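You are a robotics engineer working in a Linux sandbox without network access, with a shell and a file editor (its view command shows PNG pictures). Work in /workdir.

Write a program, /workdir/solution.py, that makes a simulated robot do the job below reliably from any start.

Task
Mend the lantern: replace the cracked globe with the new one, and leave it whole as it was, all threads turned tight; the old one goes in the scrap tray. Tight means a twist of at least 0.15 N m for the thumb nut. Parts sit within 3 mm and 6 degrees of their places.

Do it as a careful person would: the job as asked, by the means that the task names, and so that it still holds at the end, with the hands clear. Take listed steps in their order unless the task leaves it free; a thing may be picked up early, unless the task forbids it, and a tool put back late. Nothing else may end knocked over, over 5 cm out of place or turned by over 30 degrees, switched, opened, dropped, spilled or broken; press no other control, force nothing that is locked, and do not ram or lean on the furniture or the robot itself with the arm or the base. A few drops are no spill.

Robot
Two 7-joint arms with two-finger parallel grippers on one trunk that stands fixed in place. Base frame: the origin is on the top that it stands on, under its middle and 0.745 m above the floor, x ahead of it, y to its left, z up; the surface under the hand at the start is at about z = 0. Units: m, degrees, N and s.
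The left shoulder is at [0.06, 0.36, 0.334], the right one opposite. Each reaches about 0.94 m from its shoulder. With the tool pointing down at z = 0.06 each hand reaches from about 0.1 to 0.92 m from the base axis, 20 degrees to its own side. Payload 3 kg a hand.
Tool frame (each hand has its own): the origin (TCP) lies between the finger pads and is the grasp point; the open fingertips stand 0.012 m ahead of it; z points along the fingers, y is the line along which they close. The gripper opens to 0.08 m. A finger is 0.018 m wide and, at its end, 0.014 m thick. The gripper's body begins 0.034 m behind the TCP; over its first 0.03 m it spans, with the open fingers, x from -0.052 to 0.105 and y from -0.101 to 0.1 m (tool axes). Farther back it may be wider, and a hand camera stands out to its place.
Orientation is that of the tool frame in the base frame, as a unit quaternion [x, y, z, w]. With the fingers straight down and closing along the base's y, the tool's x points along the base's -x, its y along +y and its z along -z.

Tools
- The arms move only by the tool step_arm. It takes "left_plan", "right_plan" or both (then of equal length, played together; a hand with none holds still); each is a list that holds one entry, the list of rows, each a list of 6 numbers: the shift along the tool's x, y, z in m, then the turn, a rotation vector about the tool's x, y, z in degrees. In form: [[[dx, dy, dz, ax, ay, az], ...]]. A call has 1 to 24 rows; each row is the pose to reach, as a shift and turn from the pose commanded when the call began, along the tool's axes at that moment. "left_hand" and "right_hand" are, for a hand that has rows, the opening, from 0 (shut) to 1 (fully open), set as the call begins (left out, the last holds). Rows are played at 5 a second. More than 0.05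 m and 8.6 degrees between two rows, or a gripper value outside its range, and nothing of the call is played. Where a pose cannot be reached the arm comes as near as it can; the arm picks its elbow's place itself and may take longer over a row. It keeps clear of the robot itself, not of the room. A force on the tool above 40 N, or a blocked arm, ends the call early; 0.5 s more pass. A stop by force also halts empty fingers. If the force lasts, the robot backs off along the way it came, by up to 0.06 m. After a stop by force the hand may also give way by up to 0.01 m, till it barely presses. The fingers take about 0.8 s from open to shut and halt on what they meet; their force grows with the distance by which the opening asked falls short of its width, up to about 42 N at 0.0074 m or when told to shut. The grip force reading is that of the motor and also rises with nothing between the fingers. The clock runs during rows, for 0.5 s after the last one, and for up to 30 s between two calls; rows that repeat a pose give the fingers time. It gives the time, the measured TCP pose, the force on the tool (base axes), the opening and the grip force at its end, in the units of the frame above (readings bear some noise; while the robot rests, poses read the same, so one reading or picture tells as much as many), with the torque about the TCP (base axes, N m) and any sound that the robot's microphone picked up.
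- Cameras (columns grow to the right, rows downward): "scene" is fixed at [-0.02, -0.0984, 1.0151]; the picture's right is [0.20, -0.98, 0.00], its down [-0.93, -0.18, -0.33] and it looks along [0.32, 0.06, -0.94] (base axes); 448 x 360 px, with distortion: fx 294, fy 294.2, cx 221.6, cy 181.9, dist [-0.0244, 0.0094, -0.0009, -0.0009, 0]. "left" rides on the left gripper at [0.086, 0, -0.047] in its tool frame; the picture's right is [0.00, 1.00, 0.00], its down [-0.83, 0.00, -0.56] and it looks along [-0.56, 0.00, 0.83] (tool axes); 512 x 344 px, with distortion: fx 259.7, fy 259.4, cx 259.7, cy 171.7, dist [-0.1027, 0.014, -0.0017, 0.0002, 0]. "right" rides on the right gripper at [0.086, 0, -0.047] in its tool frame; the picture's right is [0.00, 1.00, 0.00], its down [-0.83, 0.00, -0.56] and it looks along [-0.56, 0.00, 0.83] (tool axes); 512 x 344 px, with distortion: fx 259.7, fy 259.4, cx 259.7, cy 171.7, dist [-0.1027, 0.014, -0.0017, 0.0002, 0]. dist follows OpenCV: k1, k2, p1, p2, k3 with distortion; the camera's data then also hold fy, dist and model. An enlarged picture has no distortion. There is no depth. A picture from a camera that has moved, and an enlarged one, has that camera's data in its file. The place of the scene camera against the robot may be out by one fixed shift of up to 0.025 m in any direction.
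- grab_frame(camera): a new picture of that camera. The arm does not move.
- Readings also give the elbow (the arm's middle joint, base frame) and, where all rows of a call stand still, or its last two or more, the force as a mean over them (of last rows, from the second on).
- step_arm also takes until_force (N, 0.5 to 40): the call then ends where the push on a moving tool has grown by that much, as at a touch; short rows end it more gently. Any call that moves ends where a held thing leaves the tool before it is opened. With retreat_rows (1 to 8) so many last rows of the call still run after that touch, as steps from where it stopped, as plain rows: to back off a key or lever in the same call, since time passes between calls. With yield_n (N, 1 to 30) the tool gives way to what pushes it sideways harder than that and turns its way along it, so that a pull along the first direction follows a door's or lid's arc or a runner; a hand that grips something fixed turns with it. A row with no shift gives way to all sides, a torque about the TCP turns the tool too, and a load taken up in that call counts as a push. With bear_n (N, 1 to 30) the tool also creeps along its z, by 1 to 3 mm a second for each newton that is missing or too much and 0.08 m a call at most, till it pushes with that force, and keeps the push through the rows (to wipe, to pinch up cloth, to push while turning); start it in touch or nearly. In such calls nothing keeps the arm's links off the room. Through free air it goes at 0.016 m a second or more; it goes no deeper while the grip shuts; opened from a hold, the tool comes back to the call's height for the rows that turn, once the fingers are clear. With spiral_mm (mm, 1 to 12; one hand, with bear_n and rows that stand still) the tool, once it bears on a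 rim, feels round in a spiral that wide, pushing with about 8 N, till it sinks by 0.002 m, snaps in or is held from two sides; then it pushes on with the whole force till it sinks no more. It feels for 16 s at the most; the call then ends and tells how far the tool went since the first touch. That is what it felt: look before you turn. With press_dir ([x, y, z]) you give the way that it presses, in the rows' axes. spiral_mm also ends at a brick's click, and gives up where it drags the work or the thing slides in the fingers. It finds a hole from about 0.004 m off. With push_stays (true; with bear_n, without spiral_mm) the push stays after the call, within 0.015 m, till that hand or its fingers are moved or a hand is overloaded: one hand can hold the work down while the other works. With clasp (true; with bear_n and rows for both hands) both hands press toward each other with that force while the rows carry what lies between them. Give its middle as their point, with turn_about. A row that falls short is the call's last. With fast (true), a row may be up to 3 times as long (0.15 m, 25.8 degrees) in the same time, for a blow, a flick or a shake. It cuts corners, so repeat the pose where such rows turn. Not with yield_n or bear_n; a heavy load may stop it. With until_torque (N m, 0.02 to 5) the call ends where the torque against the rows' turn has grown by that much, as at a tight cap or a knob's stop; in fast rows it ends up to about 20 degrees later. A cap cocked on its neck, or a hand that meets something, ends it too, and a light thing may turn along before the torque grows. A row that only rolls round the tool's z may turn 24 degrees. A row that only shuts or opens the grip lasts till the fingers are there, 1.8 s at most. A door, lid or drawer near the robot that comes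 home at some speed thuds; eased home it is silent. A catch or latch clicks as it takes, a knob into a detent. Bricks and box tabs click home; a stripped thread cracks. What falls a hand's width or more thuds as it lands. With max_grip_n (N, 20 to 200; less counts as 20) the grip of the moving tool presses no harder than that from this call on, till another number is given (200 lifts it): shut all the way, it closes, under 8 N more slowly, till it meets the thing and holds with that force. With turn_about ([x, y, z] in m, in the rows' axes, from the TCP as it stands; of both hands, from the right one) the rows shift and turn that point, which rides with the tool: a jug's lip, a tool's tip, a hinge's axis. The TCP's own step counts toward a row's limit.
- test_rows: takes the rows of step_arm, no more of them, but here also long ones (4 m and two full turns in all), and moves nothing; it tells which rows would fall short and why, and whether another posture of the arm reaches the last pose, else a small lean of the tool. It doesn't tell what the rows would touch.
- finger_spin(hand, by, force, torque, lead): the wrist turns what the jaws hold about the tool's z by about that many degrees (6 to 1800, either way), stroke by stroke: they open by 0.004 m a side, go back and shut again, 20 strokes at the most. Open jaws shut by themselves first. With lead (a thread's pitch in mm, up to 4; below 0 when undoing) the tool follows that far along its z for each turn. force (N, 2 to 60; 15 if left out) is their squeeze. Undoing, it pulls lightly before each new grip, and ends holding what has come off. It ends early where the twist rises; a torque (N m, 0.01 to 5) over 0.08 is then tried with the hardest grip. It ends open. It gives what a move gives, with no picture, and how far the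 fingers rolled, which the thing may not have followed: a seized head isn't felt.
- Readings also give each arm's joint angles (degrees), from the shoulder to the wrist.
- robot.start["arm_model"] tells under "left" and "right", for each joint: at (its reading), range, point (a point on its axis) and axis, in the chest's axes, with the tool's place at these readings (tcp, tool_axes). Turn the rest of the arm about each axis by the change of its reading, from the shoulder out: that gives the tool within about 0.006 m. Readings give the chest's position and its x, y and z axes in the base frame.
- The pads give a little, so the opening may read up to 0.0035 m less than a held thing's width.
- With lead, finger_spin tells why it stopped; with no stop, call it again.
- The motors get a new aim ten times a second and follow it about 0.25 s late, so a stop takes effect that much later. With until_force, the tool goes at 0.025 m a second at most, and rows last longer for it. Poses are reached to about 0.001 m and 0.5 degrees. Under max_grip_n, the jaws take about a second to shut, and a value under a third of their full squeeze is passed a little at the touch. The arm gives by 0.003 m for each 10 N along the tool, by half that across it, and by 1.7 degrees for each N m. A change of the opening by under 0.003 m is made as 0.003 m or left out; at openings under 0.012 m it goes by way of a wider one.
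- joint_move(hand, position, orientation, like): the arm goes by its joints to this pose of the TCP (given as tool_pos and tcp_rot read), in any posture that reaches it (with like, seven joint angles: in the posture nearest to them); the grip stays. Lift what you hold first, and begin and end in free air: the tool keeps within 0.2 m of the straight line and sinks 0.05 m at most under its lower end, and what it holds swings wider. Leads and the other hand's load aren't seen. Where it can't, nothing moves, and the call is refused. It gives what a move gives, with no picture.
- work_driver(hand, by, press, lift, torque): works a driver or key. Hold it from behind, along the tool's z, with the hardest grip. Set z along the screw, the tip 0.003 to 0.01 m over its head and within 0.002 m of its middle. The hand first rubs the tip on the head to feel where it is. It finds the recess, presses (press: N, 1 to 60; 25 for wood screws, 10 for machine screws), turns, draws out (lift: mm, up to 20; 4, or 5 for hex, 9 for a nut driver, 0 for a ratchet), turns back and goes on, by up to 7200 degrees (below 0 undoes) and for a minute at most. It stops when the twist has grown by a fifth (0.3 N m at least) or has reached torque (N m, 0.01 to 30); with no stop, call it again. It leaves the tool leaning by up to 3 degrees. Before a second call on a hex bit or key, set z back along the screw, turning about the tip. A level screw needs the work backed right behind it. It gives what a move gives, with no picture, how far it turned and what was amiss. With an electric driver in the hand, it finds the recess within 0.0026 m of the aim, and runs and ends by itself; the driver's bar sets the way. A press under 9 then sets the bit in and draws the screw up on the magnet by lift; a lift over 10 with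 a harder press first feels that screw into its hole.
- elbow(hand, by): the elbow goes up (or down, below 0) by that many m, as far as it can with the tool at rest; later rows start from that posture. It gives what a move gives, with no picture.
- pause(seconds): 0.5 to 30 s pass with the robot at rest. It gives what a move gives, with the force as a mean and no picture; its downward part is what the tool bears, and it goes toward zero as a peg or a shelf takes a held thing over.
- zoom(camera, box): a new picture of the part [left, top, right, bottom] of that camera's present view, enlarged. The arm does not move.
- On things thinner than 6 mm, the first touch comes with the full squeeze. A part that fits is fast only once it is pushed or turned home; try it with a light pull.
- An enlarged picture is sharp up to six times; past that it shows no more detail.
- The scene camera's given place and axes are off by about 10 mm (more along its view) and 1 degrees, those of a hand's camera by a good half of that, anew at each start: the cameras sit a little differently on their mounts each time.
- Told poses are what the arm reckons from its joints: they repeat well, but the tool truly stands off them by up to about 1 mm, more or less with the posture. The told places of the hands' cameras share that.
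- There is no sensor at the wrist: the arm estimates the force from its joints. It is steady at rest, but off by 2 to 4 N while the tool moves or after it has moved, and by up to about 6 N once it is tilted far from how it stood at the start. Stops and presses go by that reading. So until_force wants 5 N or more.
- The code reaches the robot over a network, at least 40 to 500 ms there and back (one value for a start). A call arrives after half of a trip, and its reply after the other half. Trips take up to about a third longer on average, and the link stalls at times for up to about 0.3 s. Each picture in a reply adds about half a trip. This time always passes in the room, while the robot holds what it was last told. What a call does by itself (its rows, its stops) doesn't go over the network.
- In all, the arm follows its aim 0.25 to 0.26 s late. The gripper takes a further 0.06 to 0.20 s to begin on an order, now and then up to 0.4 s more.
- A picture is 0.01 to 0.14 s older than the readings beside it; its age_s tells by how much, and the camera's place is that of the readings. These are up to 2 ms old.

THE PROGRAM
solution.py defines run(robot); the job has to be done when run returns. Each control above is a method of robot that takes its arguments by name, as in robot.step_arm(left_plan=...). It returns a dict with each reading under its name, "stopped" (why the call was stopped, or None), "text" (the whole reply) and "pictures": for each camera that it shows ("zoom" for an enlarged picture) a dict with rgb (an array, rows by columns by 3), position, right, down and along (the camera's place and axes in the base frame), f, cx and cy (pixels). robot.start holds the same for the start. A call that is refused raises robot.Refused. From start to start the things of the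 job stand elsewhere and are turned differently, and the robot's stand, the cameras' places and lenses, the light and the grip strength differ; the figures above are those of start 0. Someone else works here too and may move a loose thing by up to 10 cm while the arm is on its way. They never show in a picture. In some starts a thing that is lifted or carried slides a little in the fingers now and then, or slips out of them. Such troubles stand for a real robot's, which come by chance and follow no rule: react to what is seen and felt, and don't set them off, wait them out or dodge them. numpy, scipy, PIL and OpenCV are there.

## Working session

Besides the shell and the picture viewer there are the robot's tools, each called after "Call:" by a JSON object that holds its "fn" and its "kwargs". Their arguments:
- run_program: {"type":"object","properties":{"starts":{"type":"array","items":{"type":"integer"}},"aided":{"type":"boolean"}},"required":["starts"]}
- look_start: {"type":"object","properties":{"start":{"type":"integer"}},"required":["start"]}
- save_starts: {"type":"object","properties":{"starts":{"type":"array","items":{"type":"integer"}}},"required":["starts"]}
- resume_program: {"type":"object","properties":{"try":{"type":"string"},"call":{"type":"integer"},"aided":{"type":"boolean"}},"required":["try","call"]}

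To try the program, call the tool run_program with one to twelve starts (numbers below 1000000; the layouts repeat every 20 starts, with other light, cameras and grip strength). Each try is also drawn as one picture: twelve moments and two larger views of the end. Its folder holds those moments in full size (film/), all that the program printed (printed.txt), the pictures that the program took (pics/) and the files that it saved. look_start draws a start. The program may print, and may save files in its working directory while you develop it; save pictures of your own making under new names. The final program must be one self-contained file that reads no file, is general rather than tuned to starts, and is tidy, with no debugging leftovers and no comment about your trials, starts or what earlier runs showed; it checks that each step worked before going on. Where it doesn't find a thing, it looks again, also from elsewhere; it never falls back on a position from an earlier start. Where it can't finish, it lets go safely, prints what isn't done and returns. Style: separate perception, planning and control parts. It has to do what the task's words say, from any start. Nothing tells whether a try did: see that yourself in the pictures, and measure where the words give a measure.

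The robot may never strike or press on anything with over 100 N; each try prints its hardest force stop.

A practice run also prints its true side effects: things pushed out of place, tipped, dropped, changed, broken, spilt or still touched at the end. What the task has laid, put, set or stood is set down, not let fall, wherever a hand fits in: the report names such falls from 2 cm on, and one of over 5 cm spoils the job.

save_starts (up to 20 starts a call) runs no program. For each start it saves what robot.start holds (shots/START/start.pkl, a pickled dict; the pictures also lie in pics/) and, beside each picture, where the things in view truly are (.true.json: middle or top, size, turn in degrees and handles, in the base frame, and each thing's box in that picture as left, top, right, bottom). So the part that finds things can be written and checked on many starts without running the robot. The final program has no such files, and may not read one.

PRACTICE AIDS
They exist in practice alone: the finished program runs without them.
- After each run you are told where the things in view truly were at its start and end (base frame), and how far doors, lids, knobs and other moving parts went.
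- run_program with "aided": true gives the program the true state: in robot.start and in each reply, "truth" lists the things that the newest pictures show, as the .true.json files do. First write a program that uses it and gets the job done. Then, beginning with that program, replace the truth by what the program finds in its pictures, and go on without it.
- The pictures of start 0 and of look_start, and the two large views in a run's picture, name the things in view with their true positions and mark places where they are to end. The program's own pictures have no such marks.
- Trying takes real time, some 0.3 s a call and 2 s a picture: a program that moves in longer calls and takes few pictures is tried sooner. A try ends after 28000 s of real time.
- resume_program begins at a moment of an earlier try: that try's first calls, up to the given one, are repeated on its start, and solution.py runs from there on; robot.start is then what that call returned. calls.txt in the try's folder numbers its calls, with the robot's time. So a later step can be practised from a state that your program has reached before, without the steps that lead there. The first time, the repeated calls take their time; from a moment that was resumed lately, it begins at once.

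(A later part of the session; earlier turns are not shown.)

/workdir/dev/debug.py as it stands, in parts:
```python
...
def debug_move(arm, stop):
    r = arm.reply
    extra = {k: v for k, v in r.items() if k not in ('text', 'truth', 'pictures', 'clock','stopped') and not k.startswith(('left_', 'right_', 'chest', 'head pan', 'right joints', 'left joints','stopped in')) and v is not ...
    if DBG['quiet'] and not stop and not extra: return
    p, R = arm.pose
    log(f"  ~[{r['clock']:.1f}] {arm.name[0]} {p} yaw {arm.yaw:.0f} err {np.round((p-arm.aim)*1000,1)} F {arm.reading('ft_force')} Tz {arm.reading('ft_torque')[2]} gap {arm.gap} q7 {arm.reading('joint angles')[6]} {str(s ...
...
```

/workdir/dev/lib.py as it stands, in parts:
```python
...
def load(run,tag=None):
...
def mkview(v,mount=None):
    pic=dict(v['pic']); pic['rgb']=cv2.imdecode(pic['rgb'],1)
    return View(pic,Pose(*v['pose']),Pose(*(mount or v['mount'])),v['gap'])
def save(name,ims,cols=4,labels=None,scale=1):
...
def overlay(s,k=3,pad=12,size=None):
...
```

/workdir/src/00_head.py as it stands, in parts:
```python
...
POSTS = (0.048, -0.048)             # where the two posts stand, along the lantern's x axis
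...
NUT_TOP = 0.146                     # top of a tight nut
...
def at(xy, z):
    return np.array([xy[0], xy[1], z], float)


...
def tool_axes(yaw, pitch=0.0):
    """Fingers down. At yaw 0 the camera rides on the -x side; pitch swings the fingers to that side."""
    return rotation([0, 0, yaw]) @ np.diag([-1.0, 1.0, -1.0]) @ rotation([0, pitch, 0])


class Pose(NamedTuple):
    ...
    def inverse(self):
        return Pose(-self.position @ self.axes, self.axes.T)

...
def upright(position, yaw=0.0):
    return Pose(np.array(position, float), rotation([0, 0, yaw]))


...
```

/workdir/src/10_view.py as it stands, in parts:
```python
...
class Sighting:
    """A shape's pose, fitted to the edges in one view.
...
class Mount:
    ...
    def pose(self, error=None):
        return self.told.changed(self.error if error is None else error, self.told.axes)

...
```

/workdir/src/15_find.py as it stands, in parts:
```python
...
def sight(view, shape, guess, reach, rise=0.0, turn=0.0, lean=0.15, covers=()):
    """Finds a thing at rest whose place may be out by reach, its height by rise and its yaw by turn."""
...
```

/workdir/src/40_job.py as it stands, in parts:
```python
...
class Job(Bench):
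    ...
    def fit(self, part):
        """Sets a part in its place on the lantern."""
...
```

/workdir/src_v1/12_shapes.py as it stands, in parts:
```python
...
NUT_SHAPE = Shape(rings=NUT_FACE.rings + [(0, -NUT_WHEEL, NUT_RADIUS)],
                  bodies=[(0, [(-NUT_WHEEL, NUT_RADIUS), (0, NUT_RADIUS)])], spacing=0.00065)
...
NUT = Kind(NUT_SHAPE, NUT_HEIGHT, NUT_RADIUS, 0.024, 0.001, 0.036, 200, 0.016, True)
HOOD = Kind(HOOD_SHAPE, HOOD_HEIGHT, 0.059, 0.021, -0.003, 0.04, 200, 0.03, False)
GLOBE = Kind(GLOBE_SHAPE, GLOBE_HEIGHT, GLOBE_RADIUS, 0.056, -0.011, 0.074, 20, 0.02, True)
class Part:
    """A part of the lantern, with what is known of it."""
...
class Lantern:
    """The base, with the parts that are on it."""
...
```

```bash
cd /workdir; sed -i "s/'right joints', 'left joints','stopped in'/'right joints', 'left joints','stopped in','stops so far'/" dev/debug.py; ls runs/019_start100; grep -v '~\[' runs/019_start100/log.txt | grep -v '^nut\|  stroke\|   test' | cut -c1-260 | sed -n '1,400p' | awk 'BEGIN{p=0} /STEP 4/{p=1} p' | head -150
```

```text
calls.txt
cp_1.pkl
cp_10.pkl
cp_11.pkl
cp_2.pkl
cp_3.pkl
cp_4.pkl
cp_5.pkl
cp_6.pkl
cp_7.pkl
cp_8.pkl
cp_9.pkl
film
film.png
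log.txt
pics
printed.txt
solution.py
views.pkl
STEP 4 put the cracked globe in the scrap tray 511.3 real 832
   truth lan base [0.146, -0.097, 0.071] -140.0 t0 | newglobe [0.246, 0.237, 0.042] 124.0 t0 | lan hood [0.286, -0.048, 0.021] 121.0 t0 | thub nut [0.143, 0.048, 0.007] 99.0 t0 | thub nut [0.335, -0.16, 0.007] 117.0 t0 | craglobe [0.147, -0.096, 0.09] -141.0 t
  #90 [514] lantern sup 0.79 [145.9 -96.8  -0.3] yaw 39.1 tilt 0.0 
  #91 [520] cracked globe sup 0.83 [146.9 -96.1 127.1] yaw 39.1 tilt 0.1 
pull cracked globe [-0.3  3.  -0.7] 0.0559
pull cracked globe [ 0.4  0.6 -1.1] 0.0559
  #92 [534] held cracked globe sup 0.92 [ 307.1 -310.2  238.1] yaw 59.7 tilt 0.3 in hand [  0.6  -0.2 -11.7] pitch 0.5 gap 0.0559
spot [ 0.3064 -0.3105] -120.0 1.0
  #93 [546] held cracked globe sup 0.91 [ 306.5 -310.8   79.7] yaw 60.2 tilt 0.2 in hand [  0.5  -0.2 -11.7] pitch 0.6 gap 0.0559
down cracked globe True 0.7 [-1.3 -2.2  3.1]
  #94 [549] cracked globe sup 0.89 [ 306.2 -311.1   79.3] yaw 60.2 tilt 0.2 
STEP 5 put in the new globe 550.3 real 874
   truth lan base [0.146, -0.097, 0.071] -140.0 t0 | newglobe [0.246, 0.237, 0.042] 124.0 t0 | lan hood [0.286, -0.048, 0.021] 121.0 t0 | thub nut [0.143, 0.048, 0.007] 99.0 t0 | thub nut [0.335, -0.16, 0.007] 117.0 t0 | craglobe [0.307, -0.311, 0.042] -120.0 
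  #96 [565] lantern? sup 0.77 [144.1 -95.6   4.5] yaw 39.5 tilt 0.5 
calibrate 0.87 [-0.0023 -0.0022  0.0032  0.2354  0.0564  0.0869] [ 0.146 -0.096  0.   ] 39.65946253875097 0.00036687284914686314
calibrate 0.81 [-0.0027 -0.0027  0.0028  0.2356  0.0646  0.3995] [ 0.146  -0.0966 -0.    ] 39.27830258442641 0.00036168425030483033
calibrate 0.85 [-0.0028 -0.0027  0.0028  0.2349  0.1684  0.1939] [ 0.146  -0.0967 -0.    ] 39.473759720442956 0.0003915166533231543
  #100 [577] new globe sup 0.87 [246.2 236.3  78.9] yaw -0.0 tilt 0.2 
  #101 [582] new globe sup 0.88 [246.5 236.4  78.8] yaw -0.0 tilt 0.1 
pull new globe [ 0.2  1.7 -2.6] 0.0559
pull new globe [ 0.4  0.6 -3.2] 0.0559
  #102 [596] held new globe sup 0.86 [333.4 145.7 237.4] yaw 0.5 tilt 0.6 in hand [ -0.3  -0.3 -10.5] pitch -0.2 gap 0.0559
spot [0.334 0.144] 120.0 1.0
  #103 [608] held new globe sup 0.87 [335.2 143.3  79.2] yaw 0.1 tilt 0.5 in hand [  0.8  -0.4 -11.4] pitch 0.4 gap 0.0559
down new globe True 4.2 [0.  1.3 1.9]
  #104 [610] new globe sup 0.90 [334.7 143.9  78.7] yaw 0.1 tilt 0.2 
  #105 [624] new globe sup 0.84 [334.4 144.   79.1] yaw 0.1 tilt 0.1 
  #106 [629] new globe sup 0.88 [334.4 143.7  79.1] yaw 0.1 tilt 0.1 
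pull new globe [ 0.5 -0.9 -1.2] 0.0559
pull new globe [ 2.2 -0.6 -0.8] 0.0559
TROUBLE the new globe slipped out of the fingers 641.8
   truth lan base [0.146, -0.097, 0.071] -140.0 t0 | newglobe [0.344, 0.142, 0.042] 117.0 t0 | lan hood [0.286, -0.048, 0.021] 121.0 t0 | thub nut [0.143, 0.048, 0.007] 99.0 t0 | thub nut [0.335, -0.16, 0.007] 117.0 t0 | craglobe [0.307, -0.311, 0.042] -120.0 
  #107 [650] new globe sup 0.87 [343.6 141.8  79.3] yaw 0.0 tilt 0.1 
  #108 [655] new globe sup 0.89 [343.3 142.3  79.1] yaw 0.0 tilt 0.1 
pull new globe [-0.4  1.1 -2.5] 0.0559
pull new globe [-1.7  1.3 -4.5] 0.0559
  #109 [668] lantern sup 0.72 [146.  -96.4  -0. ] yaw 39.0 tilt 0.1 
  #110 [673] held new globe sup 0.93 [146.  -96.5 231.1] yaw -50.6 tilt 0.2 in hand [  0.1  -0.2 -11. ] pitch 0.1 gap 0.0559
  #110 [673] lantern sup 0.73 [145.6 -96.7   0.2] yaw 39.0 tilt 0.0 
  #111 [682] held new globe sup 0.80 [145.7 -96.8 147.7] yaw -51.2 tilt 0.2 in hand [  0.2  -0.2 -11.1] pitch 0.1 gap 0.0559
  #111 [682] lantern sup 0.75 [146.  -96.6   0.2] yaw 39.0 tilt 0.1 
  #112 [693] held new globe sup 0.71 [145.9 -96.3 127.3] yaw -51.2 tilt 0.3 in hand [  0.4  -0.2 -11.3] pitch 0.6 gap 0.0559
down new globe True 0.2 [-0.9 -0.8  3.2]
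  #113 [696] new globe sup 0.83 [145.5 -96.2 127.2] yaw 39.0 tilt 0.2 
STEP 6 put on the hood 696.2 real 1024
   truth lan base [0.146, -0.097, 0.071] -140.0 t0 | newglobe [0.146, -0.096, 0.09] 66.0 t0 | lan hood [0.286, -0.048, 0.021] 121.0 t0 | thub nut [0.143, 0.048, 0.007] 99.0 t0 | thub nut [0.335, -0.16, 0.007] 117.0 t0 | craglobe [0.307, -0.311, 0.042] -120.0 t
  #114 [698] hood sup 0.84 [285.6 -48.4  40.5] yaw -59.7 tilt 0.1 
  #115 [707] hood sup 0.81 [285.5 -47.9  40.7] yaw -59.7 tilt 0.0 
pull hood [-1.2 -1.5 -1.4] 0.0211
pull hood [ 0.2 -2.7 -1.8] 0.0211
  #116 [724] lantern sup 0.75 [146.  -96.9  -0.1] yaw 39.2 tilt 0.1 
  #117 [730] held hood sup 0.84 [146.  -97.  192.5] yaw 39.0 tilt 0.1 in hand [ 0.4 -0.2 -3.1] pitch 0.1 gap 0.0211
  #117 [730] lantern sup 0.73 [145.5 -96.2  -0.1] yaw 39.1 tilt 0.1 
  #118 [733] held hood sup 0.83 [146.  -96.9 192.2] yaw 39.0 tilt 0.1 in hand [ 0.3 -0.2 -3.1] pitch 0.0 gap 0.0211
  #118 [733] lantern sup 0.74 [145.6 -96.7  -0.3] yaw 39.0 tilt 0.1 
  #119 [744] held hood sup 0.74 [145.4 -96.  163. ] yaw 39.1 tilt 0.1 in hand [ 0.2 -0.2 -3.1] pitch 0.0 gap 0.0211
down hood True 0.3 [-0.9  0.3  2.6]
  #120 [746] hood sup 0.81 [145.8 -96.2 162.8] yaw 39.1 tilt 0.1 
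STEP 7 screw on the first nut 746.5 real 1084
   truth lan base [0.146, -0.097, 0.071] -140.0 t0 | newglobe [0.146, -0.096, 0.09] 66.0 t0 | lan hood [0.146, -0.096, 0.143] -140.0 t0 | thub nut [0.143, 0.048, 0.007] 99.0 t0 | thub nut [0.335, -0.16, 0.007] 117.0 t0 | craglobe [0.307, -0.311, 0.042] -120.0 
  #121 [749] thumb nut sup 0.84 [143.2  48.1  13.4] yaw 90.3 tilt 0.0 
  #122 [757] thumb nut sup 0.82 [142.7  48.2  14.1] yaw 90.3 tilt 0.1 
pull thumb nut [ 0.1 -1.  -1.9] 0.0235
pull thumb nut [ 0.4 -1.1 -3.5] 0.0235
  #123 [768] lantern sup 0.68 [145.8 -96.5  -0.2] yaw 39.0 tilt 0.1 
  #124 [776] held thumb nut sup 0.93 [183.7 -64.7 168. ] yaw 39.5 tilt 0.5 in hand [ 1.  -0.2  1.4] pitch 0.3 gap 0.0235
  #124 [776] lantern sup 0.76 [146.2 -96.    0.4] yaw 39.1 tilt 0.0 
  #125 [780] held thumb nut sup 0.91 [183.9 -65.5 168.7] yaw 39.5 tilt 0.4 in hand [ 1.1 -0.2  1.3] pitch 0.2 gap 0.0235
  #125 [780] lantern sup 0.70 [146.1 -96.    0.6] yaw 39.0 tilt 0.1 
  #126 [788] held thumb nut sup 0.94 [184.  -65.7 152.1] yaw 39.5 tilt 0.4 in hand [ 1.4 -0.2  1.6] pitch 0.3 gap 0.0235
down thumb nut True -0.5 [1.1 1.3 2.6]
  #127 [791] thumb nut sup 0.84 [183.8 -65.9 152.3] yaw 39.0 tilt 0.1 
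  #128 [794] lantern sup 0.60 [146.8 -96.5   0.7] yaw 40.4 tilt 0.3 
  #138 [850] lantern sup 0.87 [147.4 -94.9  -0.2] yaw 38.6 tilt 0.0 
  #148 [913] lantern sup 0.85 [147.9 -93.1  -0.3] yaw 38.3 tilt 0.0 
STEP 8 screw on the second nut 941.8 real 1367
   truth lan base [0.149, -0.092, 0.071] -142.0 t0 | newglobe [0.149, -0.093, 0.09] 64.0 t0 | lan hood [0.15, -0.093, 0.143] -142.0 t0 | thub nut [0.187, -0.062, 0.14] -115.0 t0 | thub nut [0.335, -0.16, 0.007] 117.0 t0 | craglobe [0.307, -0.311, 0.042] -120.0
  #155 [944] thumb nut sup 0.82 [ 335.5 -161.2   13.4] yaw 89.8 tilt 0.0 
  #156 [953] thumb nut sup 0.85 [ 335.1 -160.6   14.3] yaw 89.8 tilt 0.1 
pull thumb nut [-1.9 -1.4 -0.3] 0.024
pull thumb nut [-1.8 -2.2 -0.9] 0.024
  #157 [968] lantern sup 0.73 [148.9 -92.2  -0.1] yaw 37.5 tilt 0.1 
  #158 [975] held thumb nut sup 0.99 [ 111.3 -121.4  167.5] yaw 67.2 tilt 0.3 in hand [-0.2 -0.3  1.7] pitch 0.2 gap 0.0235
  #158 [975] lantern sup 0.95 [149.  -92.2   0. ] yaw 37.5 tilt 0.0 
  #159 [984] held thumb nut sup 0.97 [ 110.1 -121.5  151.6] yaw 67.2 tilt 0.5 in hand [-0.3 -0.3  1.8] pitch 0.5 gap 0.0235
down thumb nut True -0.5 [-2.1  0.2  2.4]
  #160 [988] thumb nut sup 0.89 [ 110.6 -121.5  152.1] yaw 37.5 tilt 0.1 
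  #161 [991] lantern sup 0.74 [148.4 -92.2  -0.2] yaw 37.0 tilt 0.0 
  #171 [1039] lantern sup 0.89 [147.6 -93.3  -0.1] yaw 35.9 tilt 0.0 
  #181 [1102] lantern sup 0.85 [145.  -95.8   0.2] yaw 32.4 tilt 0.1 
STEP 9 tighten the second nut 1136.9 real 1661
   truth lan base [0.143, -0.098, 0.071] -149.0 t0 | newglobe [0.143, -0.098, 0.09] 57.0 t0 | lan hood [0.144, -0.097, 0.143] -149.0 t0 | thub nut [0.185, -0.073, 0.14] -122.0 t0 | thub nut [0.102, -0.122, 0.14] -85.0 t0 | craglobe [0.307, -0.311, 0.042] -120.
  #188 [1140] lantern sup 0.73 [143.1 -97.3  -0.3] yaw 30.3 tilt 0.1 
  #190 [1151] lantern sup 0.81 [143.  -97.7   0.1] yaw 30.2 tilt 0.1 
seat turned 0.1 rise 0.0003777776977052611
   truth lan base [0.143, -0.098, 0.071] -149.0 t0 | thub nut [0.185, -0.073, 0.14] -122.0 t0 | thub nut [0.102, -0.122, 0.14] -109.0 t0
  #192 [1161] lantern sup 0.82 [142.8 -97.5  -0. ] yaw 30.2 tilt 0.1 
seat turned 0.1 rise 0.0003330059295744254
   truth lan base [0.143, -0.098, 0.071] -149.0 t0 | thub nut [0.184, -0.073, 0.14] -122.0 t0 | thub nut [0.102, -0.122, 0.14] -133.0 t0
  #194 [1171] lantern sup 0.80 [143.  -97.8  -0.1] yaw 30.2 tilt 0.0 
seat turned 0.0 rise 0.0002945778180171092
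   truth lan base [0.143, -0.098, 0.071] -149.0 t0 | thub nut [0.184, -0.073, 0.14] -122.0 t0 | thub nut [0.102, -0.122, 0.14] -156.0 t0
  #196 [1180] lantern sup 0.82 [143.  -97.8  -0. ] yaw 30.3 tilt 0.1 
seat turned -0.1 rise 0.00020310492491652964
   truth lan base [0.143, -0.098, 0.071] -149.0 t0 | thub nut [0.184, -0.073, 0.14] -122.0 t0 | thub nut [0.102, -0.122, 0.139] 179.0 t0
  #198 [1189] lantern sup 0.81 [143.2 -97.9   0.2] yaw 30.3 tilt 0.1 
seat turned 0.0 rise 0.00019193971507603522
   truth lan base [0.143, -0.098, 0.071] -149.0 t0 | thub nut [0.184, -0.073, 0.14] -122.0 t0 | thub nut [0.102, -0.122, 0.139] 155.0 t0
  #200 [1198] lantern sup 0.80 [143.2 -97.7  -0. ] yaw 30.2 tilt 0.1 
seat turned 0.1 rise 8.260323290989048e-05
   truth lan base [0.143, -0.098, 0.071] -149.0 t0 | thub nut [0.184, -0.073, 0.14] -122.0 t0 | thub nut [0.102, -0.122, 0.139] 131.0 t0
  #202 [1209] lantern sup 0.83 [142.2 -97.8   0. ] yaw 29.8 tilt 0.1 
seat turned 0.4 rise 3.766916280411194e-05
   truth lan base [0.143, -0.098, 0.071] -150.0 t0 | thub nut [0.184, -0.073, 0.14] -123.0 t0 | thub nut [0.101, -0.122, 0.139] 107.0 t0
  #204 [1221] lantern sup 0.81 [142.1 -98.1   0. ] yaw 29.8 tilt 0.0 
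seat turned -0.0 rise 0.0
   truth lan base [0.143, -0.098, 0.071] -150.0 t0 | thub nut [0.184, -0.073, 0.14] -123.0 t0 | thub nut [0.101, -0.122, 0.139] 83.0 t0
  #206 [1231] lantern sup 0.89 [ 145.6 -100.1    0.1] yaw 25.1 tilt 0.1 
seat turned 4.7 rise 0.0
   truth lan base [0.146, -0.1, 0.071] -154.0 t0 | thub nut [0.189, -0.079, 0.14] -128.0 t0 | thub nut [0.102, -0.121, 0.139] 62.0 t0
  #207 [1235] lantern sup 0.68 [ 145.3 -100.1    0. ] yaw 25.0 tilt 0.0 
      firm 0.14 [-4.2 -2.   9.6] [ 0.1014 -0.121   0.1518]
   truth lan base [0.146, -0.1, 0.071] -154.0 t0 | thub nut [0.189, -0.079, 0.14] -128.0 t0 | thub nut [0.102, -0.121, 0.139] 60.0 t0
      firm 0.02 [-2.8 -0.8 10.7] [ 0.1016 -0.1209  0.1517]
   truth lan base [0.146, -0.1, 0.071] -154.0 t0 | thub nut [0.189, -0.079, 0.14] -128.0 t0 | thub nut [0.102, -0.121, 0.139] 59.0 t0
      firm 0.13 [-1.5 -0.3  9.9] [ 0.1018 -0.1208  0.1516]
   truth lan base [0.146, -0.1, 0.071] -154.0 t0 | thub nut [0.189, -0.079, 0.14] -128.0 t0 | thub nut [0.102, -0.121, 0.139] 59.0 t0
      firm 0.12 [0.  0.7 8.5] [ 0.102  -0.1206  0.1515]
   truth lan base [0.146, -0.1, 0.071] -154.0 t0 | thub nut [0.189, -0.079, 0.14] -128.0 t0 | thub nut [0.102, -0.121, 0.139] 59.0 t0
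      firm 0.07 [-2.3  2.   7.5] [ 0.1022 -0.1206  0.1513]
   truth lan base [0.146, -0.1, 0.071] -154.0 t0 | thub nut [0.189, -0.079, 0.14] -128.0 t0 | thub nut [0.102, -0.121, 0.139] 59.0 t0
      firm 0.11 [-2.9  1.1  6.5] [ 0.1022 -0.1206  0.1512]
   truth lan base [0.146, -0.1, 0.071] -154.0 t0 | thub nut [0.189, -0.079, 0.14] -128.0 t0 | thub nut [0.102, -0.121, 0.139] 59.0 t0
firm [0.14, 0.02, 0.13, 0.12, 0.07, 0.11] [-0.03, -0.08, 0.0, -0.16]
twist 0.1741666666666667
STEP 10 tighten the first nut 1251.7 real 1856
   truth lan base [0.146, -0.1, 0.071] -154.0 t0 | newglobe [0.146, -0.1, 0.09] 52.0 t0 | lan hood [0.146, -0.099, 0.143] -154.0 t0 | thub nut [0.189, -0.079, 0.14] -128.0 t0 | thub nut [0.102, -0.121, 0.139] 59.0 t0 | craglobe [0.307, -0.311, 0.042] -120.0 t0
  #209 [1255] lantern sup 0.70 [ 145.3 -100.3    0.1] yaw 24.8 tilt 0.0 
  #211 [1267] lantern sup 0.84 [145.3 -99.9  -0.3] yaw 25.1 tilt 0.1 
seat turned -0.4 rise 0.00040705454634773063
   truth lan base [0.146, -0.1, 0.071] -154.0 t0 | thub nut [0.189, -0.079, 0.14] -152.0 t0 | thub nut [0.102, -0.121, 0.139] 59.0 t0
  #213 [1278] lantern sup 0.86 [146.2 -99.7  -0.1] yaw 24.9 tilt 0.1 
seat turned 0.2 rise 0.0003970101402117159
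   truth lan base [0.146, -0.1, 0.071] -154.0 t0 | thub nut [0.189, -0.079, 0.14] -177.0 t0 | thub nut [0.103, -0.12, 0.139] 59.0 t0
  #215 [1289] lantern sup 0.85 [145.9 -99.7  -0.1] yaw 25.2 tilt 0.1 
seat turned -0.3 rise 0.0003343144412286781
   truth lan base [0.146, -0.099, 0.071] -154.0 t0 | thub nut [0.189, -0.079, 0.14] 159.0 t0 | thub nut [0.103, -0.12, 0.139] 59.0 t0
  #217 [1299] lantern sup 0.87 [146.3 -99.3  -0.1] yaw 25.5 tilt 0.1 
seat turned -0.3 rise 0.0002516195700979592
   truth lan base [0.146, -0.099, 0.071] -154.0 t0 | thub nut [0.189, -0.078, 0.139] 135.0 t0 | thub nut [0.103, -0.12, 0.139] 59.0 t0
```

```bash
cd /workdir; cat dev/lib.py; cat dev/t10.py; cat dev/embed.py
```

```text
# offline helpers: exec sources, load saved views
import glob,pickle,sys,os
import numpy as np, cv2
exec(''.join(open(f).read() for f in sorted(glob.glob('/workdir/src/*.py'))),globals())
np.set_printoptions(precision=4, suppress=True, linewidth=200)
def log(*a): pass
SC=[]
def debug_scores(x): SC.append(np.round(x,2))
def load(run,tag=None):
    out=[]
    with open(f'/workdir/runs/{run}/views.pkl','rb') as f:
        try:
            while True:
                v=pickle.load(f)
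                if tag is None or v['tag'].startswith(tag): out.append(v)
        except EOFError: pass
    return out
def mkview(v,mount=None):
    pic=dict(v['pic']); pic['rgb']=cv2.imdecode(pic['rgb'],1)
    return View(pic,Pose(*v['pose']),Pose(*(mount or v['mount'])),v['gap'])
def save(name,ims,cols=4,labels=None,scale=1):
    ims=[np.clip(i,0,255).astype(np.uint8) for i in ims]; ims=[np.dstack([i]*3) if i.ndim==2 else i for i in ims]
    ims=[cv2.resize(i,None,fx=scale,fy=scale,interpolation=cv2.INTER_AREA) for i in ims]
    h=max(i.shape[0] for i in ims); w=max(i.shape[1] for i in ims); rows=-(-len(ims)//cols)
    out=np.zeros((rows*h,cols*w,3),np.uint8)
    for k,i in enumerate(ims):
        i=np.ascontiguousarray(i)
        if labels: cv2.putText(i,str(labels[k]),(3,13),0,0.45,(255,255,0),1)
        out[k//cols*h:k//cols*h+i.shape[0],k%cols*w:k%cols*w+i.shape[1]]=i
    cv2.imwrite(name,out[...,::-1])
def things(vs):
    T={}
    for v in vs:
        for o in v['truth'] or []:
            if 'centre' in o: T[o['name']]=o
    return T
def draw(im,view,pts,col=(255,0,255)):
    for p in view.project(np.asarray(pts).reshape(-1,3)):
        if 0<=p[0]<im.shape[1] and 0<=p[1]<im.shape[0]: im[int(p[1]+.5)%im.shape[0],int(p[0]+.5)%im.shape[1]]=col

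def overlay(s,k=3,pad=12,size=None):
    w=s.view; pts,_=s.outline(s.pose); px=w.project(s.pose.carry(pts)); px=px[w.holds(px)]
    lo=np.maximum(px.min(0)-pad,0).astype(int); hi=np.minimum(px.max(0)+pad,[w.width,w.height]).astype(int)
    if size: k=min(size[0]/(hi-lo)[0],size[1]/(hi-lo)[1])
    im=np.ascontiguousarray(np.clip(cv2.resize(w.rgb[lo[1]:hi[1],lo[0]:hi[0]],None,fx=k,fy=k,interpolation=cv2.INTER_CUBIC),0,255).astype(np.uint8))
    f=lambda p:tuple(np.round((p-lo+0.5)*k-0.5).astype(int).tolist())
    for p in px: cv2.circle(im,f(p),1,(255,0,0),-1)
    if len(getattr(s,'points',[])):
        q=w.project(s.pose.carry(s.points))
        for p,e in zip(q,s.errors(s.pose)):
            if abs(e)<0.7: cv2.circle(im,f(p),1,(0,255,255),-1)
    return im
from dev.lib import *
import time
vs={v['n']:v for v in load('017_start110')}
P={'g':Part('g',GLOBE,'white',0,0.127),'h':Part('h',HOOD,'paint',0,0.163),'n':Part('n',NUT,'brass',0,0.146)}
for n,k,z,yaw in ((93,'g',-0.011,0),(97,'g',-0.011,0),(98,'g',-0.011,0),(110,'g',-0.011,0),(112,'g',-0.011,0),(117,'h',-0.003,90),(88,'h',-0.003,90),(124,'n',0.001,0),(163,'n',0.001,0)):
    w=mkview(vs[n]); p=P[k]; p.in_hand=Pose(np.array([0,0,z]),tool_axes(0).T@rotation([0,0,yaw])); t=time.time()
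    f=sight_held(w,p); h=w.carrier.inverse()@f.pose; p.in_hand=h
    print(n,k,round(f.support,2),np.round(h.position*1000,1),round(carrying_pose(p,np.zeros(3),0)[2],1),round(yaw_in_hand(p),1),round(time.time()-t,1))
L=Lantern([Part('n',NUT,'',x,NUT_TOP) for x in POSTS]+[P['h'],P['g']])
for n,g,turn in ((195,(0.2216,-0.0888,75),25),(202,(0.2368,-0.0928,54),25)):
    t=time.time(); f=sight(mkview(vs[n]),L.shape,upright(at(g,0),g[2]),0.008+0.048*math.radians(turn),0.001,turn,covers=L.covers); print(n,f.support,f.position,f.pose.yaw,time.time()-t)
# embed.py RUN STEP -> dev/state.py ; prints the call to resume from
import sys,pickle,base64,zlib
run,name=sys.argv[1:3]
st=pickle.load(open(f'runs/{run}/cp_{name}.pkl','rb'))
calls=[l.split() for l in open(f'runs/{run}/calls.txt') if l[0].isdigit()]
print('resume',run,[c[0] for c in calls if c[3] in('step_arm','joint_move','pause') and float(c[1])<=st['clock']+0.051][-1])
open('dev/state.py','w').write(f"\nimport base64,zlib\nSTATE=pickle.loads(zlib.decompress(base64.b64decode({base64.b64encode(zlib.compress(pickle.dumps(st)))!r})))\n"+'''
def resumed(robot):
    st=STATE; job=Job(robot); DBG['first']=st['index']
    for a,d in zip(job.arms,st['arms']):
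        for k in('aim','aim_axes','yaw','pitch','wood'): setattr(a,k,d[k])
        a.mount=Mount(Pose(*d['told'])); a.mount.error,a.mount.proven=d['error'],d['proven']
        a.held=None if d['held'] is None else job.parts[d['held']]
    job.arm=job.arms[st['arm']]; job.lantern.parts=[]; job.lantern.pose=Pose(*st['lantern']); job.scrap=st['scrap']; job.idle_turn=st.get('idle_turn',56)
    for p,d in zip(job.parts,st['parts']):
        p.rise,p.yaw,p.pose,p.in_hand=d['rise'],d['yaw'],d['pose'] and Pose(*d['pose']),d['in_hand'] and Pose(*d['in_hand'])
        if d['on']: job.lantern.parts.append(p)
        if d['seated']: job.seated[p]=d['seated']
    t=object.__new__(Table); t.survey=Survey([],None); t.even,t.stand=st['even']*0.002,st['stand']*0.002; job.table=t
    return job
''')
```

```bash
cd /workdir; grep -v '~\[' runs/019_start100/log.txt | grep -v '^nut\|  stroke\|   test' | cut -c1-200 | awk 'BEGIN{p=0} /STEP 10/{p=1} p' | grep -v '#' | tail -32; echo; cat runs/019_start100/printed.txt; grep -v '~\[' runs/019_start100/log.txt | grep 'STEP'; grep -v '~\[' runs/019_start100/log.txt | awk 'BEGIN{p=0} /STEP 7/{p=1} /STEP 8/{p=0} p' | grep '^nut\|stroke' | cut -c1-170 | head -24
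```

```text
seat turned 0.2 rise 0.0003970101402117159
   truth lan base [0.146, -0.1, 0.071] -154.0 t0 | thub nut [0.189, -0.079, 0.14] -177.0 t0 | thub nut [0.103, -0.12, 0.139] 59.0 t0
seat turned -0.3 rise 0.0003343144412286781
   truth lan base [0.146, -0.099, 0.071] -154.0 t0 | thub nut [0.189, -0.079, 0.14] 159.0 t0 | thub nut [0.103, -0.12, 0.139] 59.0 t0
seat turned -0.3 rise 0.0002516195700979592
   truth lan base [0.146, -0.099, 0.071] -154.0 t0 | thub nut [0.189, -0.078, 0.139] 135.0 t0 | thub nut [0.103, -0.12, 0.139] 59.0 t0
seat turned -0.1 rise 0.0001793677675911865
   truth lan base [0.146, -0.099, 0.071] -154.0 t0 | thub nut [0.189, -0.078, 0.139] 112.0 t0 | thub nut [0.103, -0.12, 0.139] 59.0 t0
seat turned -0.0 rise 0.00020586182453750243
   truth lan base [0.147, -0.099, 0.071] -154.0 t0 | thub nut [0.19, -0.078, 0.139] 88.0 t0 | thub nut [0.104, -0.12, 0.139] 59.0 t0
seat turned -0.4 rise 0.0001264645255297125
   truth lan base [0.147, -0.099, 0.071] -153.0 t0 | thub nut [0.19, -0.077, 0.139] 63.0 t0 | thub nut [0.104, -0.12, 0.139] 60.0 t0
seat turned 0.4 rise 0.0
   truth lan base [0.147, -0.099, 0.071] -154.0 t0 | thub nut [0.19, -0.077, 0.139] 40.0 t0 | thub nut [0.104, -0.12, 0.139] 59.0 t0
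seat turned 11.8 rise 0.0
   truth lan base [0.139, -0.093, 0.071] -165.0 t0 | thub nut [0.185, -0.081, 0.139] 17.0 t0 | thub nut [0.092, -0.105, 0.139] 48.0 t0
      firm 0.04 [ 0.7  2.9 13.5] [ 0.1854 -0.0807  0.1521]
   truth lan base [0.139, -0.093, 0.071] -165.0 t0 | thub nut [0.185, -0.081, 0.139] 15.0 t0 | thub nut [0.092, -0.105, 0.139] 48.0 t0
      firm 0.36 [ 0.7  2.1 11.6] [ 0.1854 -0.0807  0.1521]
   truth lan base [0.139, -0.093, 0.071] -165.0 t0 | thub nut [0.185, -0.081, 0.139] 12.0 t0 | thub nut [0.092, -0.105, 0.139] 48.0 t0
      firm 0.29 [-0.5  2.  12.1] [ 0.1854 -0.0807  0.1521]
   truth lan base [0.139, -0.093, 0.071] -165.0 t0 | thub nut [0.185, -0.081, 0.139] 9.0 t0 | thub nut [0.092, -0.105, 0.139] 48.0 t0
      firm 0.25 [ 1.   1.6 10.3] [ 0.1853 -0.0808  0.1521]
   truth lan base [0.139, -0.093, 0.071] -165.0 t0 | thub nut [0.185, -0.081, 0.139] 7.0 t0 | thub nut [0.092, -0.105, 0.139] 48.0 t0
      firm 0.25 [-1.6 -1.5  9.6] [ 0.185  -0.0809  0.1519]
   truth lan base [0.139, -0.093, 0.071] -165.0 t0 | thub nut [0.185, -0.081, 0.139] 7.0 t0 | thub nut [0.092, -0.105, 0.139] 48.0 t0
      firm 0.27 [-1.8  0.1 12. ] [ 0.185  -0.0809  0.1517]
   truth lan base [0.139, -0.093, 0.071] -165.0 t0 | thub nut [0.185, -0.081, 0.139] 7.0 t0 | thub nut [0.092, -0.105, 0.139] 48.0 t0
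firm [0.04, 0.36, 0.29, 0.25, 0.25, 0.27] [-0.07, -0.04, -0.05, -0.04]
twist 0.35
STEP 11 take the hands away 1373.5 real 2040
   truth lan base [0.139, -0.093, 0.071] -165.0 t0 | newglobe [0.139, -0.093, 0.09] 40.0 t0 | lan hood [0.139, -0.092, 0.143] -165.0 t0 | thub nut [0.185, -0.081, 0.139] 7.0 t0 | thub nut [0.092, -0.1

Trouble: the new globe slipped out of the fingers
A nut is tight, at about 0.17 N m.
A nut is tight, at about 0.35 N m.
The lantern is mended.
STEP 1 take off the first nut 27.4 real 40
STEP 2 take off the second nut 246.7 real 412
STEP 3 take off the hood 476.6 real 790
STEP 4 put the cracked globe in the scrap tray 511.3 real 832
STEP 5 put in the new globe 550.3 real 874
STEP 6 put on the hood 696.2 real 1024
STEP 7 screw on the first nut 746.5 real 1084
STEP 8 screw on the second nut 941.8 real 1367
STEP 9 tighten the second nut 1136.9 real 1661
STEP 10 tighten the first nut 1251.7 real 1856
STEP 11 take the hands away 1373.5 real 2040
nut 0 0.91 [ 0.1835 -0.0661  0.1521] rise 5.93 5.79 tool [-0.7  0.4  5.8] yaw -92 [-0.3 -0.5  1.6] 798.3
      stroke -96 off [-0.2  0.1  6. ] shift [-0.  -0.  -0.7] moved [ 0.6 -0.2 -0.6] [-2.5  3.   7. ] 0.0238
nut 0 0.91 [ 0.1838 -0.066   0.1518] rise 5.58 5.54 tool [-0.2 -0.3  5.2] yaw -92 [-1.2 -1.6  1.9] 804.7
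      stroke -96 off [0.3 0.2 5.2] shift [-0.  -0.  -0.7] moved [ 0.3 -0.3 -0.3] [2.3 2.8 4. ] 0.0235
nut 0 0.93 [ 0.184  -0.066   0.1516] rise 5.35 5.3 tool [-0.1  0.3  5.1] yaw -92 [-1.1 -0.4  2.2] 809.7
      stroke -96 off [-0.4  0.1  5.1] shift [-0.1  0.1  0. ] moved [ 0.3  0.  -0.2] [1.9 0.6 2.4] 0.0235
nut 0 0.93 [ 0.184  -0.0655  0.1513] rise 5.1 5.06 tool [0.7 0.1 5.4] yaw -92 [-1.  -1.   1.1] 814.3
      stroke -96 off [-0.3  0.1  5.3] shift [-0.1  0.   0. ] moved [ 0.7  0.  -0.4] [-0.5 -0.6  2.8] 0.024
nut 0 0.91 [ 0.1841 -0.0653  0.1509] rise 4.66 4.75 tool [ 0.3 -0.5  5.7] yaw -92 [ 0.  -0.6  0.4] 820.3
      stroke -96 off [ 0.4 -0.4  4.9] shift [-0.1 -0.   0. ] moved [-0.5  0.4 -0.3] [-2.6  0.6  2.3] 0.024
nut 0 0.92 [ 0.1842 -0.0652  0.1508] rise 4.6 4.52 tool [-0.2  0.2  5.7] yaw -92 [-1.4 -1.2  1.7] 828.0
      stroke -96 off [-0.2  0.2  5.7] shift [-0.2 -0.   0. ] moved [ 0.4  0.  -0.4] [-1.  -0.8  1.8] 0.0238
nut 0 0.91 [ 0.1841 -0.0649  0.1505] rise 4.32 4.28 tool [-0.2 -0.3  5.7] yaw -92 [-1.7  0.1  1.2] 832.6
      stroke -96 off [0.3 0.2 5.7] shift [-0.1 -0.1  0. ] moved [ 0.1  0.  -0.2] [2.5 1.5 1.7] 0.0235
nut 0 0.91 [ 0.1842 -0.0646  0.1503] rise 4.05 4.03 tool [ 0.8 -0.3  5.8] yaw -93 [ 0.  -0.6  1.2] 837.2
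      stroke -94 off [-0.1  0.1  5.7] shift [-0.2 -0.1  0. ] moved [ 0.2 -0.4 -1.3] [-0.1  1.1  1.5] 0.0235
nut 0 0.92 [ 0.1842 -0.0646  0.15  ] rise 3.81 3.78 tool [0.  0.4 4.9] yaw -93 [-0.8  0.   1.2] 843.0
      stroke -92 off [-0.2 -0.   5.7] shift [-0.2 -0.2  0. ] moved [ 0.6  0.  -0.1] [1.5 0.7 2. ] 0.0235
nut 0 0.92 [ 0.1843 -0.0642  0.1496] rise 3.38 3.47 tool [ 1.1 -0.9  5.4] yaw -96 [-2.2 -0.7  3.3] 855.7
      stroke -90 off [-0.   0.1  6.3] shift [-0.2 -0.2  0. ] moved [ 0.3  0.1 -0.1] [-0.3 -0.3  1.8] 0.0232
nut 0 0.89 [ 0.1844 -0.0642  0.1495] rise 3.3 3.25 tool [-0.1 -0.2  5.6] yaw -97 [-0.8  0.   2.1] 863.0
      stroke -89 off [0.2 0.1 5.6] shift [-0.2 -0.2  0. ] moved [ 0.1 -0.2 -0.3] [-1.1 -0.4  2.4] 0.0235
nut 0 0.91 [ 0.1844 -0.0642  0.1493] rise 3.05 3.02 tool [-0.   0.2  5.6] yaw -98 [-1.1 -1.2  0.6] 867.2
      stroke -87 off [-0.2  0.   5.6] shift [-0.2 -0.2  0. ] moved [ 0.3  0.1 -0.3] [-1.3 -0.5  1. ] 0.0235
```

```bash
cd /workdir; grep -v '~\[' runs/019_start107/log.txt | grep -v '^nut\|  stroke\|   test' | cut -c1-200 | awk 'BEGIN{p=0} /STEP 5/{p=1} p' | grep -v truth | head -90
```

```text
STEP 5 put in the new globe 586.8 real 903
  #95 [600] lantern? sup 0.89 [227.7  61.1   9. ] yaw 57.0 tilt 0.4 
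calibrate 0.89 [ 0.0015  0.0004  0.011  -0.0736 -0.5011 -0.3136] [0.2257 0.0679 0.    ] 57.084758296603304 0.00023517918473404893
calibrate 0.9 [ 0.0014 -0.0007  0.0101 -0.0822 -0.6058  0.1748] [ 0.226   0.0666 -0.    ] 56.543206093107344 0.00024089309384080372
calibrate 0.91 [ 0.0016 -0.0006  0.0101 -0.0787 -0.5105  0.003 ] [0.2256 0.0665 0.0001] 56.72582265579155 0.0002458546584064063
TROUBLE the right arm was stopped: stopped in row 11 (left hand): the arm was blocked (arm near the other arm); the commanded pose is now the measured one 613.1
  #99 [617] new globe sup 0.85 [238.3 301.2  79.2] yaw 0.0 tilt 0.2 
  #100 [623] new globe sup 0.93 [238.7 301.1  78.7] yaw 0.0 tilt 0.2 
pull new globe [ 0.   0.3 -1.2] 0.0556
pull new globe [ 1.   0.3 -1.1] 0.0556
  #101 [635] lantern sup 0.90 [226.   66.3  -0.1] yaw 56.7 tilt 0.1 
  #102 [641] held new globe sup 0.96 [225.6  66.  230.8] yaw -63.1 tilt 0.6 in hand [  0.4  -0.3 -11. ] pitch 0.6 gap 0.0556
  #102 [641] lantern sup 0.83 [224.8  66.3   0.1] yaw 57.0 tilt 0.2 
  #103 [645] held new globe sup 0.95 [224.4  66.3 230.7] yaw -63.6 tilt 0.2 in hand [  0.2  -0.3 -10.9] pitch 0.5 gap 0.0556
  #103 [645] lantern sup 0.85 [225.2  66.4   0.2] yaw 56.9 tilt 0.1 
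  #104 [648] held new globe sup 0.95 [225.5  67.1 231.1] yaw -63.6 tilt 0.3 in hand [  0.2  -0.3 -10.9] pitch 0.5 gap 0.0556
  #104 [648] lantern sup 0.82 [225.5  66.6  -0. ] yaw 56.8 tilt 0.1 
  #105 [660] held new globe sup 0.88 [225.4  66.1 147.3] yaw -63.1 tilt 0.3 in hand [  0.1  -0.3 -10.8] pitch 0.4 gap 0.0556
  #105 [660] lantern sup 0.88 [225.5  66.5  -0. ] yaw 56.7 tilt 0.1 
  #106 [672] held new globe sup 0.77 [225.8  66.5 127.1] yaw -63.1 tilt 0.2 in hand [  0.2  -0.3 -11. ] pitch 0.6 gap 0.0556
down new globe True 0.1 [ 1.1  0.  -0.1]
  #107 [675] new globe sup 0.85 [225.  67. 127.] yaw 56.7 tilt 0.2 
STEP 6 put on the hood 675.0 real 1002
  #108 [680] hood sup 0.77 [ 414.7 -240.1   40.7] yaw -31.0 tilt 0.1 
  #109 [692] hood sup 0.83 [ 414.  -240.3   40.7] yaw -31.0 tilt 0.2 
pull hood [-0.4  0.6 -1.2] 0.021
pull hood [-0.2  0.4 -1.4] 0.021
  #110 [706] lantern sup 0.80 [225.8  66.3   0. ] yaw 56.8 tilt 0.1 
  #111 [710] held hood sup 0.75 [226.2  66.3 193. ] yaw 56.7 tilt 0.1 in hand [ 0.4 -0.3 -2.7] pitch -0.0 gap 0.021
  #111 [710] lantern sup 0.83 [225.7  66.7  -0.3] yaw 56.6 tilt 0.1 
  #112 [722] held hood sup 0.73 [225.9  66.5 162.8] yaw 56.7 tilt 0.2 in hand [ 0.3 -0.2 -2.7] pitch -0.1 gap 0.021
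down hood True 0.1 [ 0.5  0.8 -1.5]
  #113 [725] hood sup 0.84 [225.7  66.2 162.7] yaw 56.7 tilt 0.1 
STEP 7 screw on the first nut 725.4 real 1060
  #114 [739] thumb nut sup 0.86 [127.8 -95.   13.6] yaw 149.7 tilt 0.0 
  #115 [748] thumb nut sup 0.75 [127.3 -95.3  13.6] yaw 149.7 tilt 0.1 
pull thumb nut [-1.3 -1.1 -1.1] 0.0234
pull thumb nut [ 0.5 -1.  -1.8] 0.0234
  #116 [762] lantern sup 0.86 [225.5  67.2   0.1] yaw 57.2 tilt 0.1 
  #117 [771] held thumb nut sup 0.97 [251.5 108.4 168.7] yaw 56.4 tilt 0.3 in hand [ 0.5 -0.   0.8] pitch 0.2 gap 0.0234
  #117 [771] lantern sup 0.73 [226.3  67.1   0.4] yaw 57.5 tilt 0.0 
  #118 [773] held thumb nut sup 0.98 [252.2 107.8 168.5] yaw 56.4 tilt 0.3 in hand [ 0.5 -0.   0.8] pitch 0.2 gap 0.0234
  #118 [773] lantern sup 0.73 [226.4  67.2   0.4] yaw 57.3 tilt 0.0 
  #119 [782] held thumb nut sup 1.00 [252.4 108.7 154. ] yaw 56.4 tilt 1.0 in hand [ 0.1 -0.   0.7] pitch 1.0 gap 0.0234
down thumb nut True 1.6 [0.1 2.6 1. ]
  #120 [783] held thumb nut sup 0.99 [252.3 109.  152.1] yaw 56.4 tilt 0.3 in hand [ 0.  -0.1  0.8] pitch -0.2 gap 0.0234
down thumb nut True -0.3 [-0.7  4.3  1.9]
  #121 [787] thumb nut sup 0.72 [252.3 108.7 151.9] yaw 57.3 tilt 0.0 
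  #122 [790] lantern sup 0.84 [226.6  68.7   0.1] yaw 57.4 tilt 0.1 
  #132 [852] lantern sup 0.91 [226.5  70.3  -0.2] yaw 57.9 tilt 0.1 
  #142 [910] lantern sup 0.91 [227.5  72.1  -0.2] yaw 57.1 tilt 0.1 
STEP 8 screw on the second nut 948.6 real 1383
  #151 [954] thumb nut sup 0.89 [316.9 -16.1  13.6] yaw -30.0 tilt 0.0 
  #152 [962] thumb nut sup 0.77 [317.7 -15.9  13.9] yaw -30.0 tilt 0.1 
pull thumb nut [-0.4  0.  -1.2] 0.0241
pull thumb nut [-0.1  0.5 -2.1] 0.0241
  #153 [977] lantern sup 0.61 [225.6  75.   -0.4] yaw 53.5 tilt 0.2 
  #154 [986] held thumb nut sup 0.97 [196.6  38.  167.9] yaw 53.4 tilt 0.2 in hand [ 0.  -0.   0.8] pitch 0.3 gap 0.0241
  #154 [986] lantern sup 0.98 [227.9  73.9  -0.1] yaw 56.2 tilt 0.0 
  #155 [988] held thumb nut sup 0.97 [201.5  34.1 167.5] yaw 53.4 tilt 0.3 in hand [ 0.1 -0.   0.8] pitch 0.2 gap 0.0241
  #155 [988] lantern sup 0.44 [226.8  70.9   0.1] yaw 55.4 tilt 0.0 
TROUBLE the lantern is not where it just was 987.6
  #156 [993] lantern sup 0.77 [228.   73.5  -0.4] yaw 56.2 tilt 0.0 
  #157 [1002] held thumb nut sup 0.99 [201.   34.  167.3] yaw 55.6 tilt 0.1 in hand [ 0.1 -0.   0.8] pitch 0.3 gap 0.0241
  #157 [1002] lantern sup 0.64 [227.2  72.   -1.9] yaw 55.7 tilt 0.0 
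  #158 [1006] held thumb nut sup 0.98 [200.4  32.9 165.9] yaw 55.6 tilt 0.2 in hand [ 0.  -0.   0.8] pitch 0.3 gap 0.0241
  #158 [1006] lantern sup 0.92 [228.4  74.   -0.2] yaw 56.0 tilt 0.0 
  #159 [1009] held thumb nut sup 0.98 [201.3  34.7 167.3] yaw 55.6 tilt 0.2 in hand [ 0.  -0.   0.8] pitch 0.3 gap 0.0241
  #159 [1009] lantern sup 0.95 [228.5  73.9  -0.1] yaw 56.0 tilt 0.0 
  #160 [1011] held thumb nut sup 0.97 [201.7  34.2 167.7] yaw 55.6 tilt 0.2 in hand [ 0.1 -0.   0.8] pitch 0.3 gap 0.0241
  #160 [1011] lantern sup 0.43 [226.7  70.9   0.5] yaw 55.8 tilt 0.0 
TROUBLE the lantern is not where it just was 1010.7
  #161 [1016] lantern sup 0.76 [227.5  74.2  -0.2] yaw 56.4 tilt 0.1 
  #162 [1023] held thumb nut sup 0.98 [200.9  34.4 168.2] yaw 55.9 tilt 0.4 in hand [ 0.1 -0.   0.8] pitch 0.3 gap 0.0241
  #162 [1023] lantern sup 0.47 [226.6  70.9   0.2] yaw 56.0 tilt 0.1 
TROUBLE the lantern is not where it just was 1023.1
  #163 [1028] lantern sup 0.79 [227.7  74.1  -0.3] yaw 56.4 tilt 0.1 
  #164 [1036] held thumb nut sup 0.97 [201.1  34.3 167.7] yaw 55.9 tilt 0.3 in hand [ 0.1 -0.   0.8] pitch 0.3 gap 0.0241
  #164 [1036] lantern sup 0.49 [226.5  71.    0.2] yaw 56.1 tilt 0.0 
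TROUBLE the lantern is not where it just was 1035.8
  #165 [1041] lantern sup 0.80 [228.   73.7  -0.4] yaw 56.2 tilt 0.1 
  #166 [1048] held thumb nut sup 0.98 [201.3  34.  167.8] yaw 56.1 tilt 0.2 in hand [ 0.1 -0.   0.8] pitch 0.3 gap 0.0241
  #166 [1048] lantern sup 0.59 [227.1  72.5  -1.8] yaw 56.5 tilt 0.0 
  #167 [1052] held thumb nut sup 0.97 [200.2  32.8 165.5] yaw 56.1 tilt 0.2 in hand [ 0.1 -0.   0.8] pitch 0.3 gap 0.0241
  #167 [1052] lantern sup 0.55 [226.3  70.9  -3.3] yaw 56.0 tilt 0.1 
  #168 [1055] held thumb nut sup 0.98 [199.2  30.6 164.5] yaw 56.1 tilt 0.2 in hand [ 0.1 -0.   0.8] pitch 0.3 gap 0.0241
  #168 [1055] lantern sup 0.57 [223.6  70.4  -4.6] yaw 58.5 tilt 0.0 
  #169 [1059] held thumb nut sup 0.98 [198.4  28.5 164.1] yaw 56.1 tilt 0.2 in hand [ 0.1 -0.   0.8] pitch 0.3 gap 0.0241
  #169 [1059] lantern sup 0.71 [223.9  70.9  -4.3] yaw 58.7 tilt 0.0 
  #170 [1065] held thumb nut sup 0.97 [126.1 -95.1 199.4] yaw 149.5 tilt 0.2 in hand [ 0.3 -0.   0.6] pitch 0.1 gap 0.0241
```

```bash
cd /workdir; cat > dev/t11.py <<'E'
from dev.lib import *
import time
vs={v['n']:v for v in load('019_start107')}
P={'g':Part('g',GLOBE,'white',0,0.127),'h':Part('h',HOOD,'paint',0,0.163)}
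n0,n1=[Part('n',NUT,'brass',x,NUT_TOP) for x in POSTS]; n0.rise=0.0004
L=Lantern([n0,P['h'],P['g']])
ims=[];lab=[]
for n,g in ((153,(0.2275,0.0721,57.1)),(155,(0.2279,0.0739,56.2)),(160,(0.2285,0.0739,56.0)),(162,(0.2275,0.0742,56.4))):
    w=mkview(vs[n]); pose=upright(at(g,0),g[2]); cov=L.covers+[(NUT_SHAPE,pose.inverse()@w.carrier@Pose(np.array([0,0,0.0008]),tool_axes(0).T))]
    f=sight(w,L.shape,pose,0.003 if n>153 else 0.0155,0.001,2 if n>153 else 9,covers=cov); 
    f2=Sighting(w,L.shape,upright([0.228,0.0739,0],56.1),(0.003,0.003,0.0004,.15,.15,3),covers=cov).fit()
    print(n,f.support,f.position,f.pose.yaw,len(f.points),'|',f2.support,f2.position,f2.pose.yaw,len(f2.points))
    ims+=[overlay(f,size=(520,400)),overlay(f2,size=(520,400))]; lab+=[f'{n} search',f'{n} fit']
save('my/a.png',ims,4,lab,0.9)
E
python3 -m dev.t11
```

```text
153 0.8026315789473685 [ 0.2278  0.0734 -0.0002] 56.272939731799106 487 | 0.8026315789473685 [ 0.2278  0.0734 -0.0002] 56.26459299250675 487
155 0.44 [0.2268 0.0709 0.0002] 55.44686498288831 62 | 0.953125 [ 0.2284  0.074  -0.    ] 56.021542744615125 64
160 0.4077669902912621 [0.2267 0.0709 0.0005] 55.84295634659561 66 | 0.9230769230769231 [ 0.2283  0.0738 -0.0001] 56.065186802587874 63
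162 0.47619047619047616 [0.2266 0.0709 0.0002] 56.05076546842776 69 | 0.96875 [ 0.2282  0.074  -0.0002] 56.13233108308026 64
```

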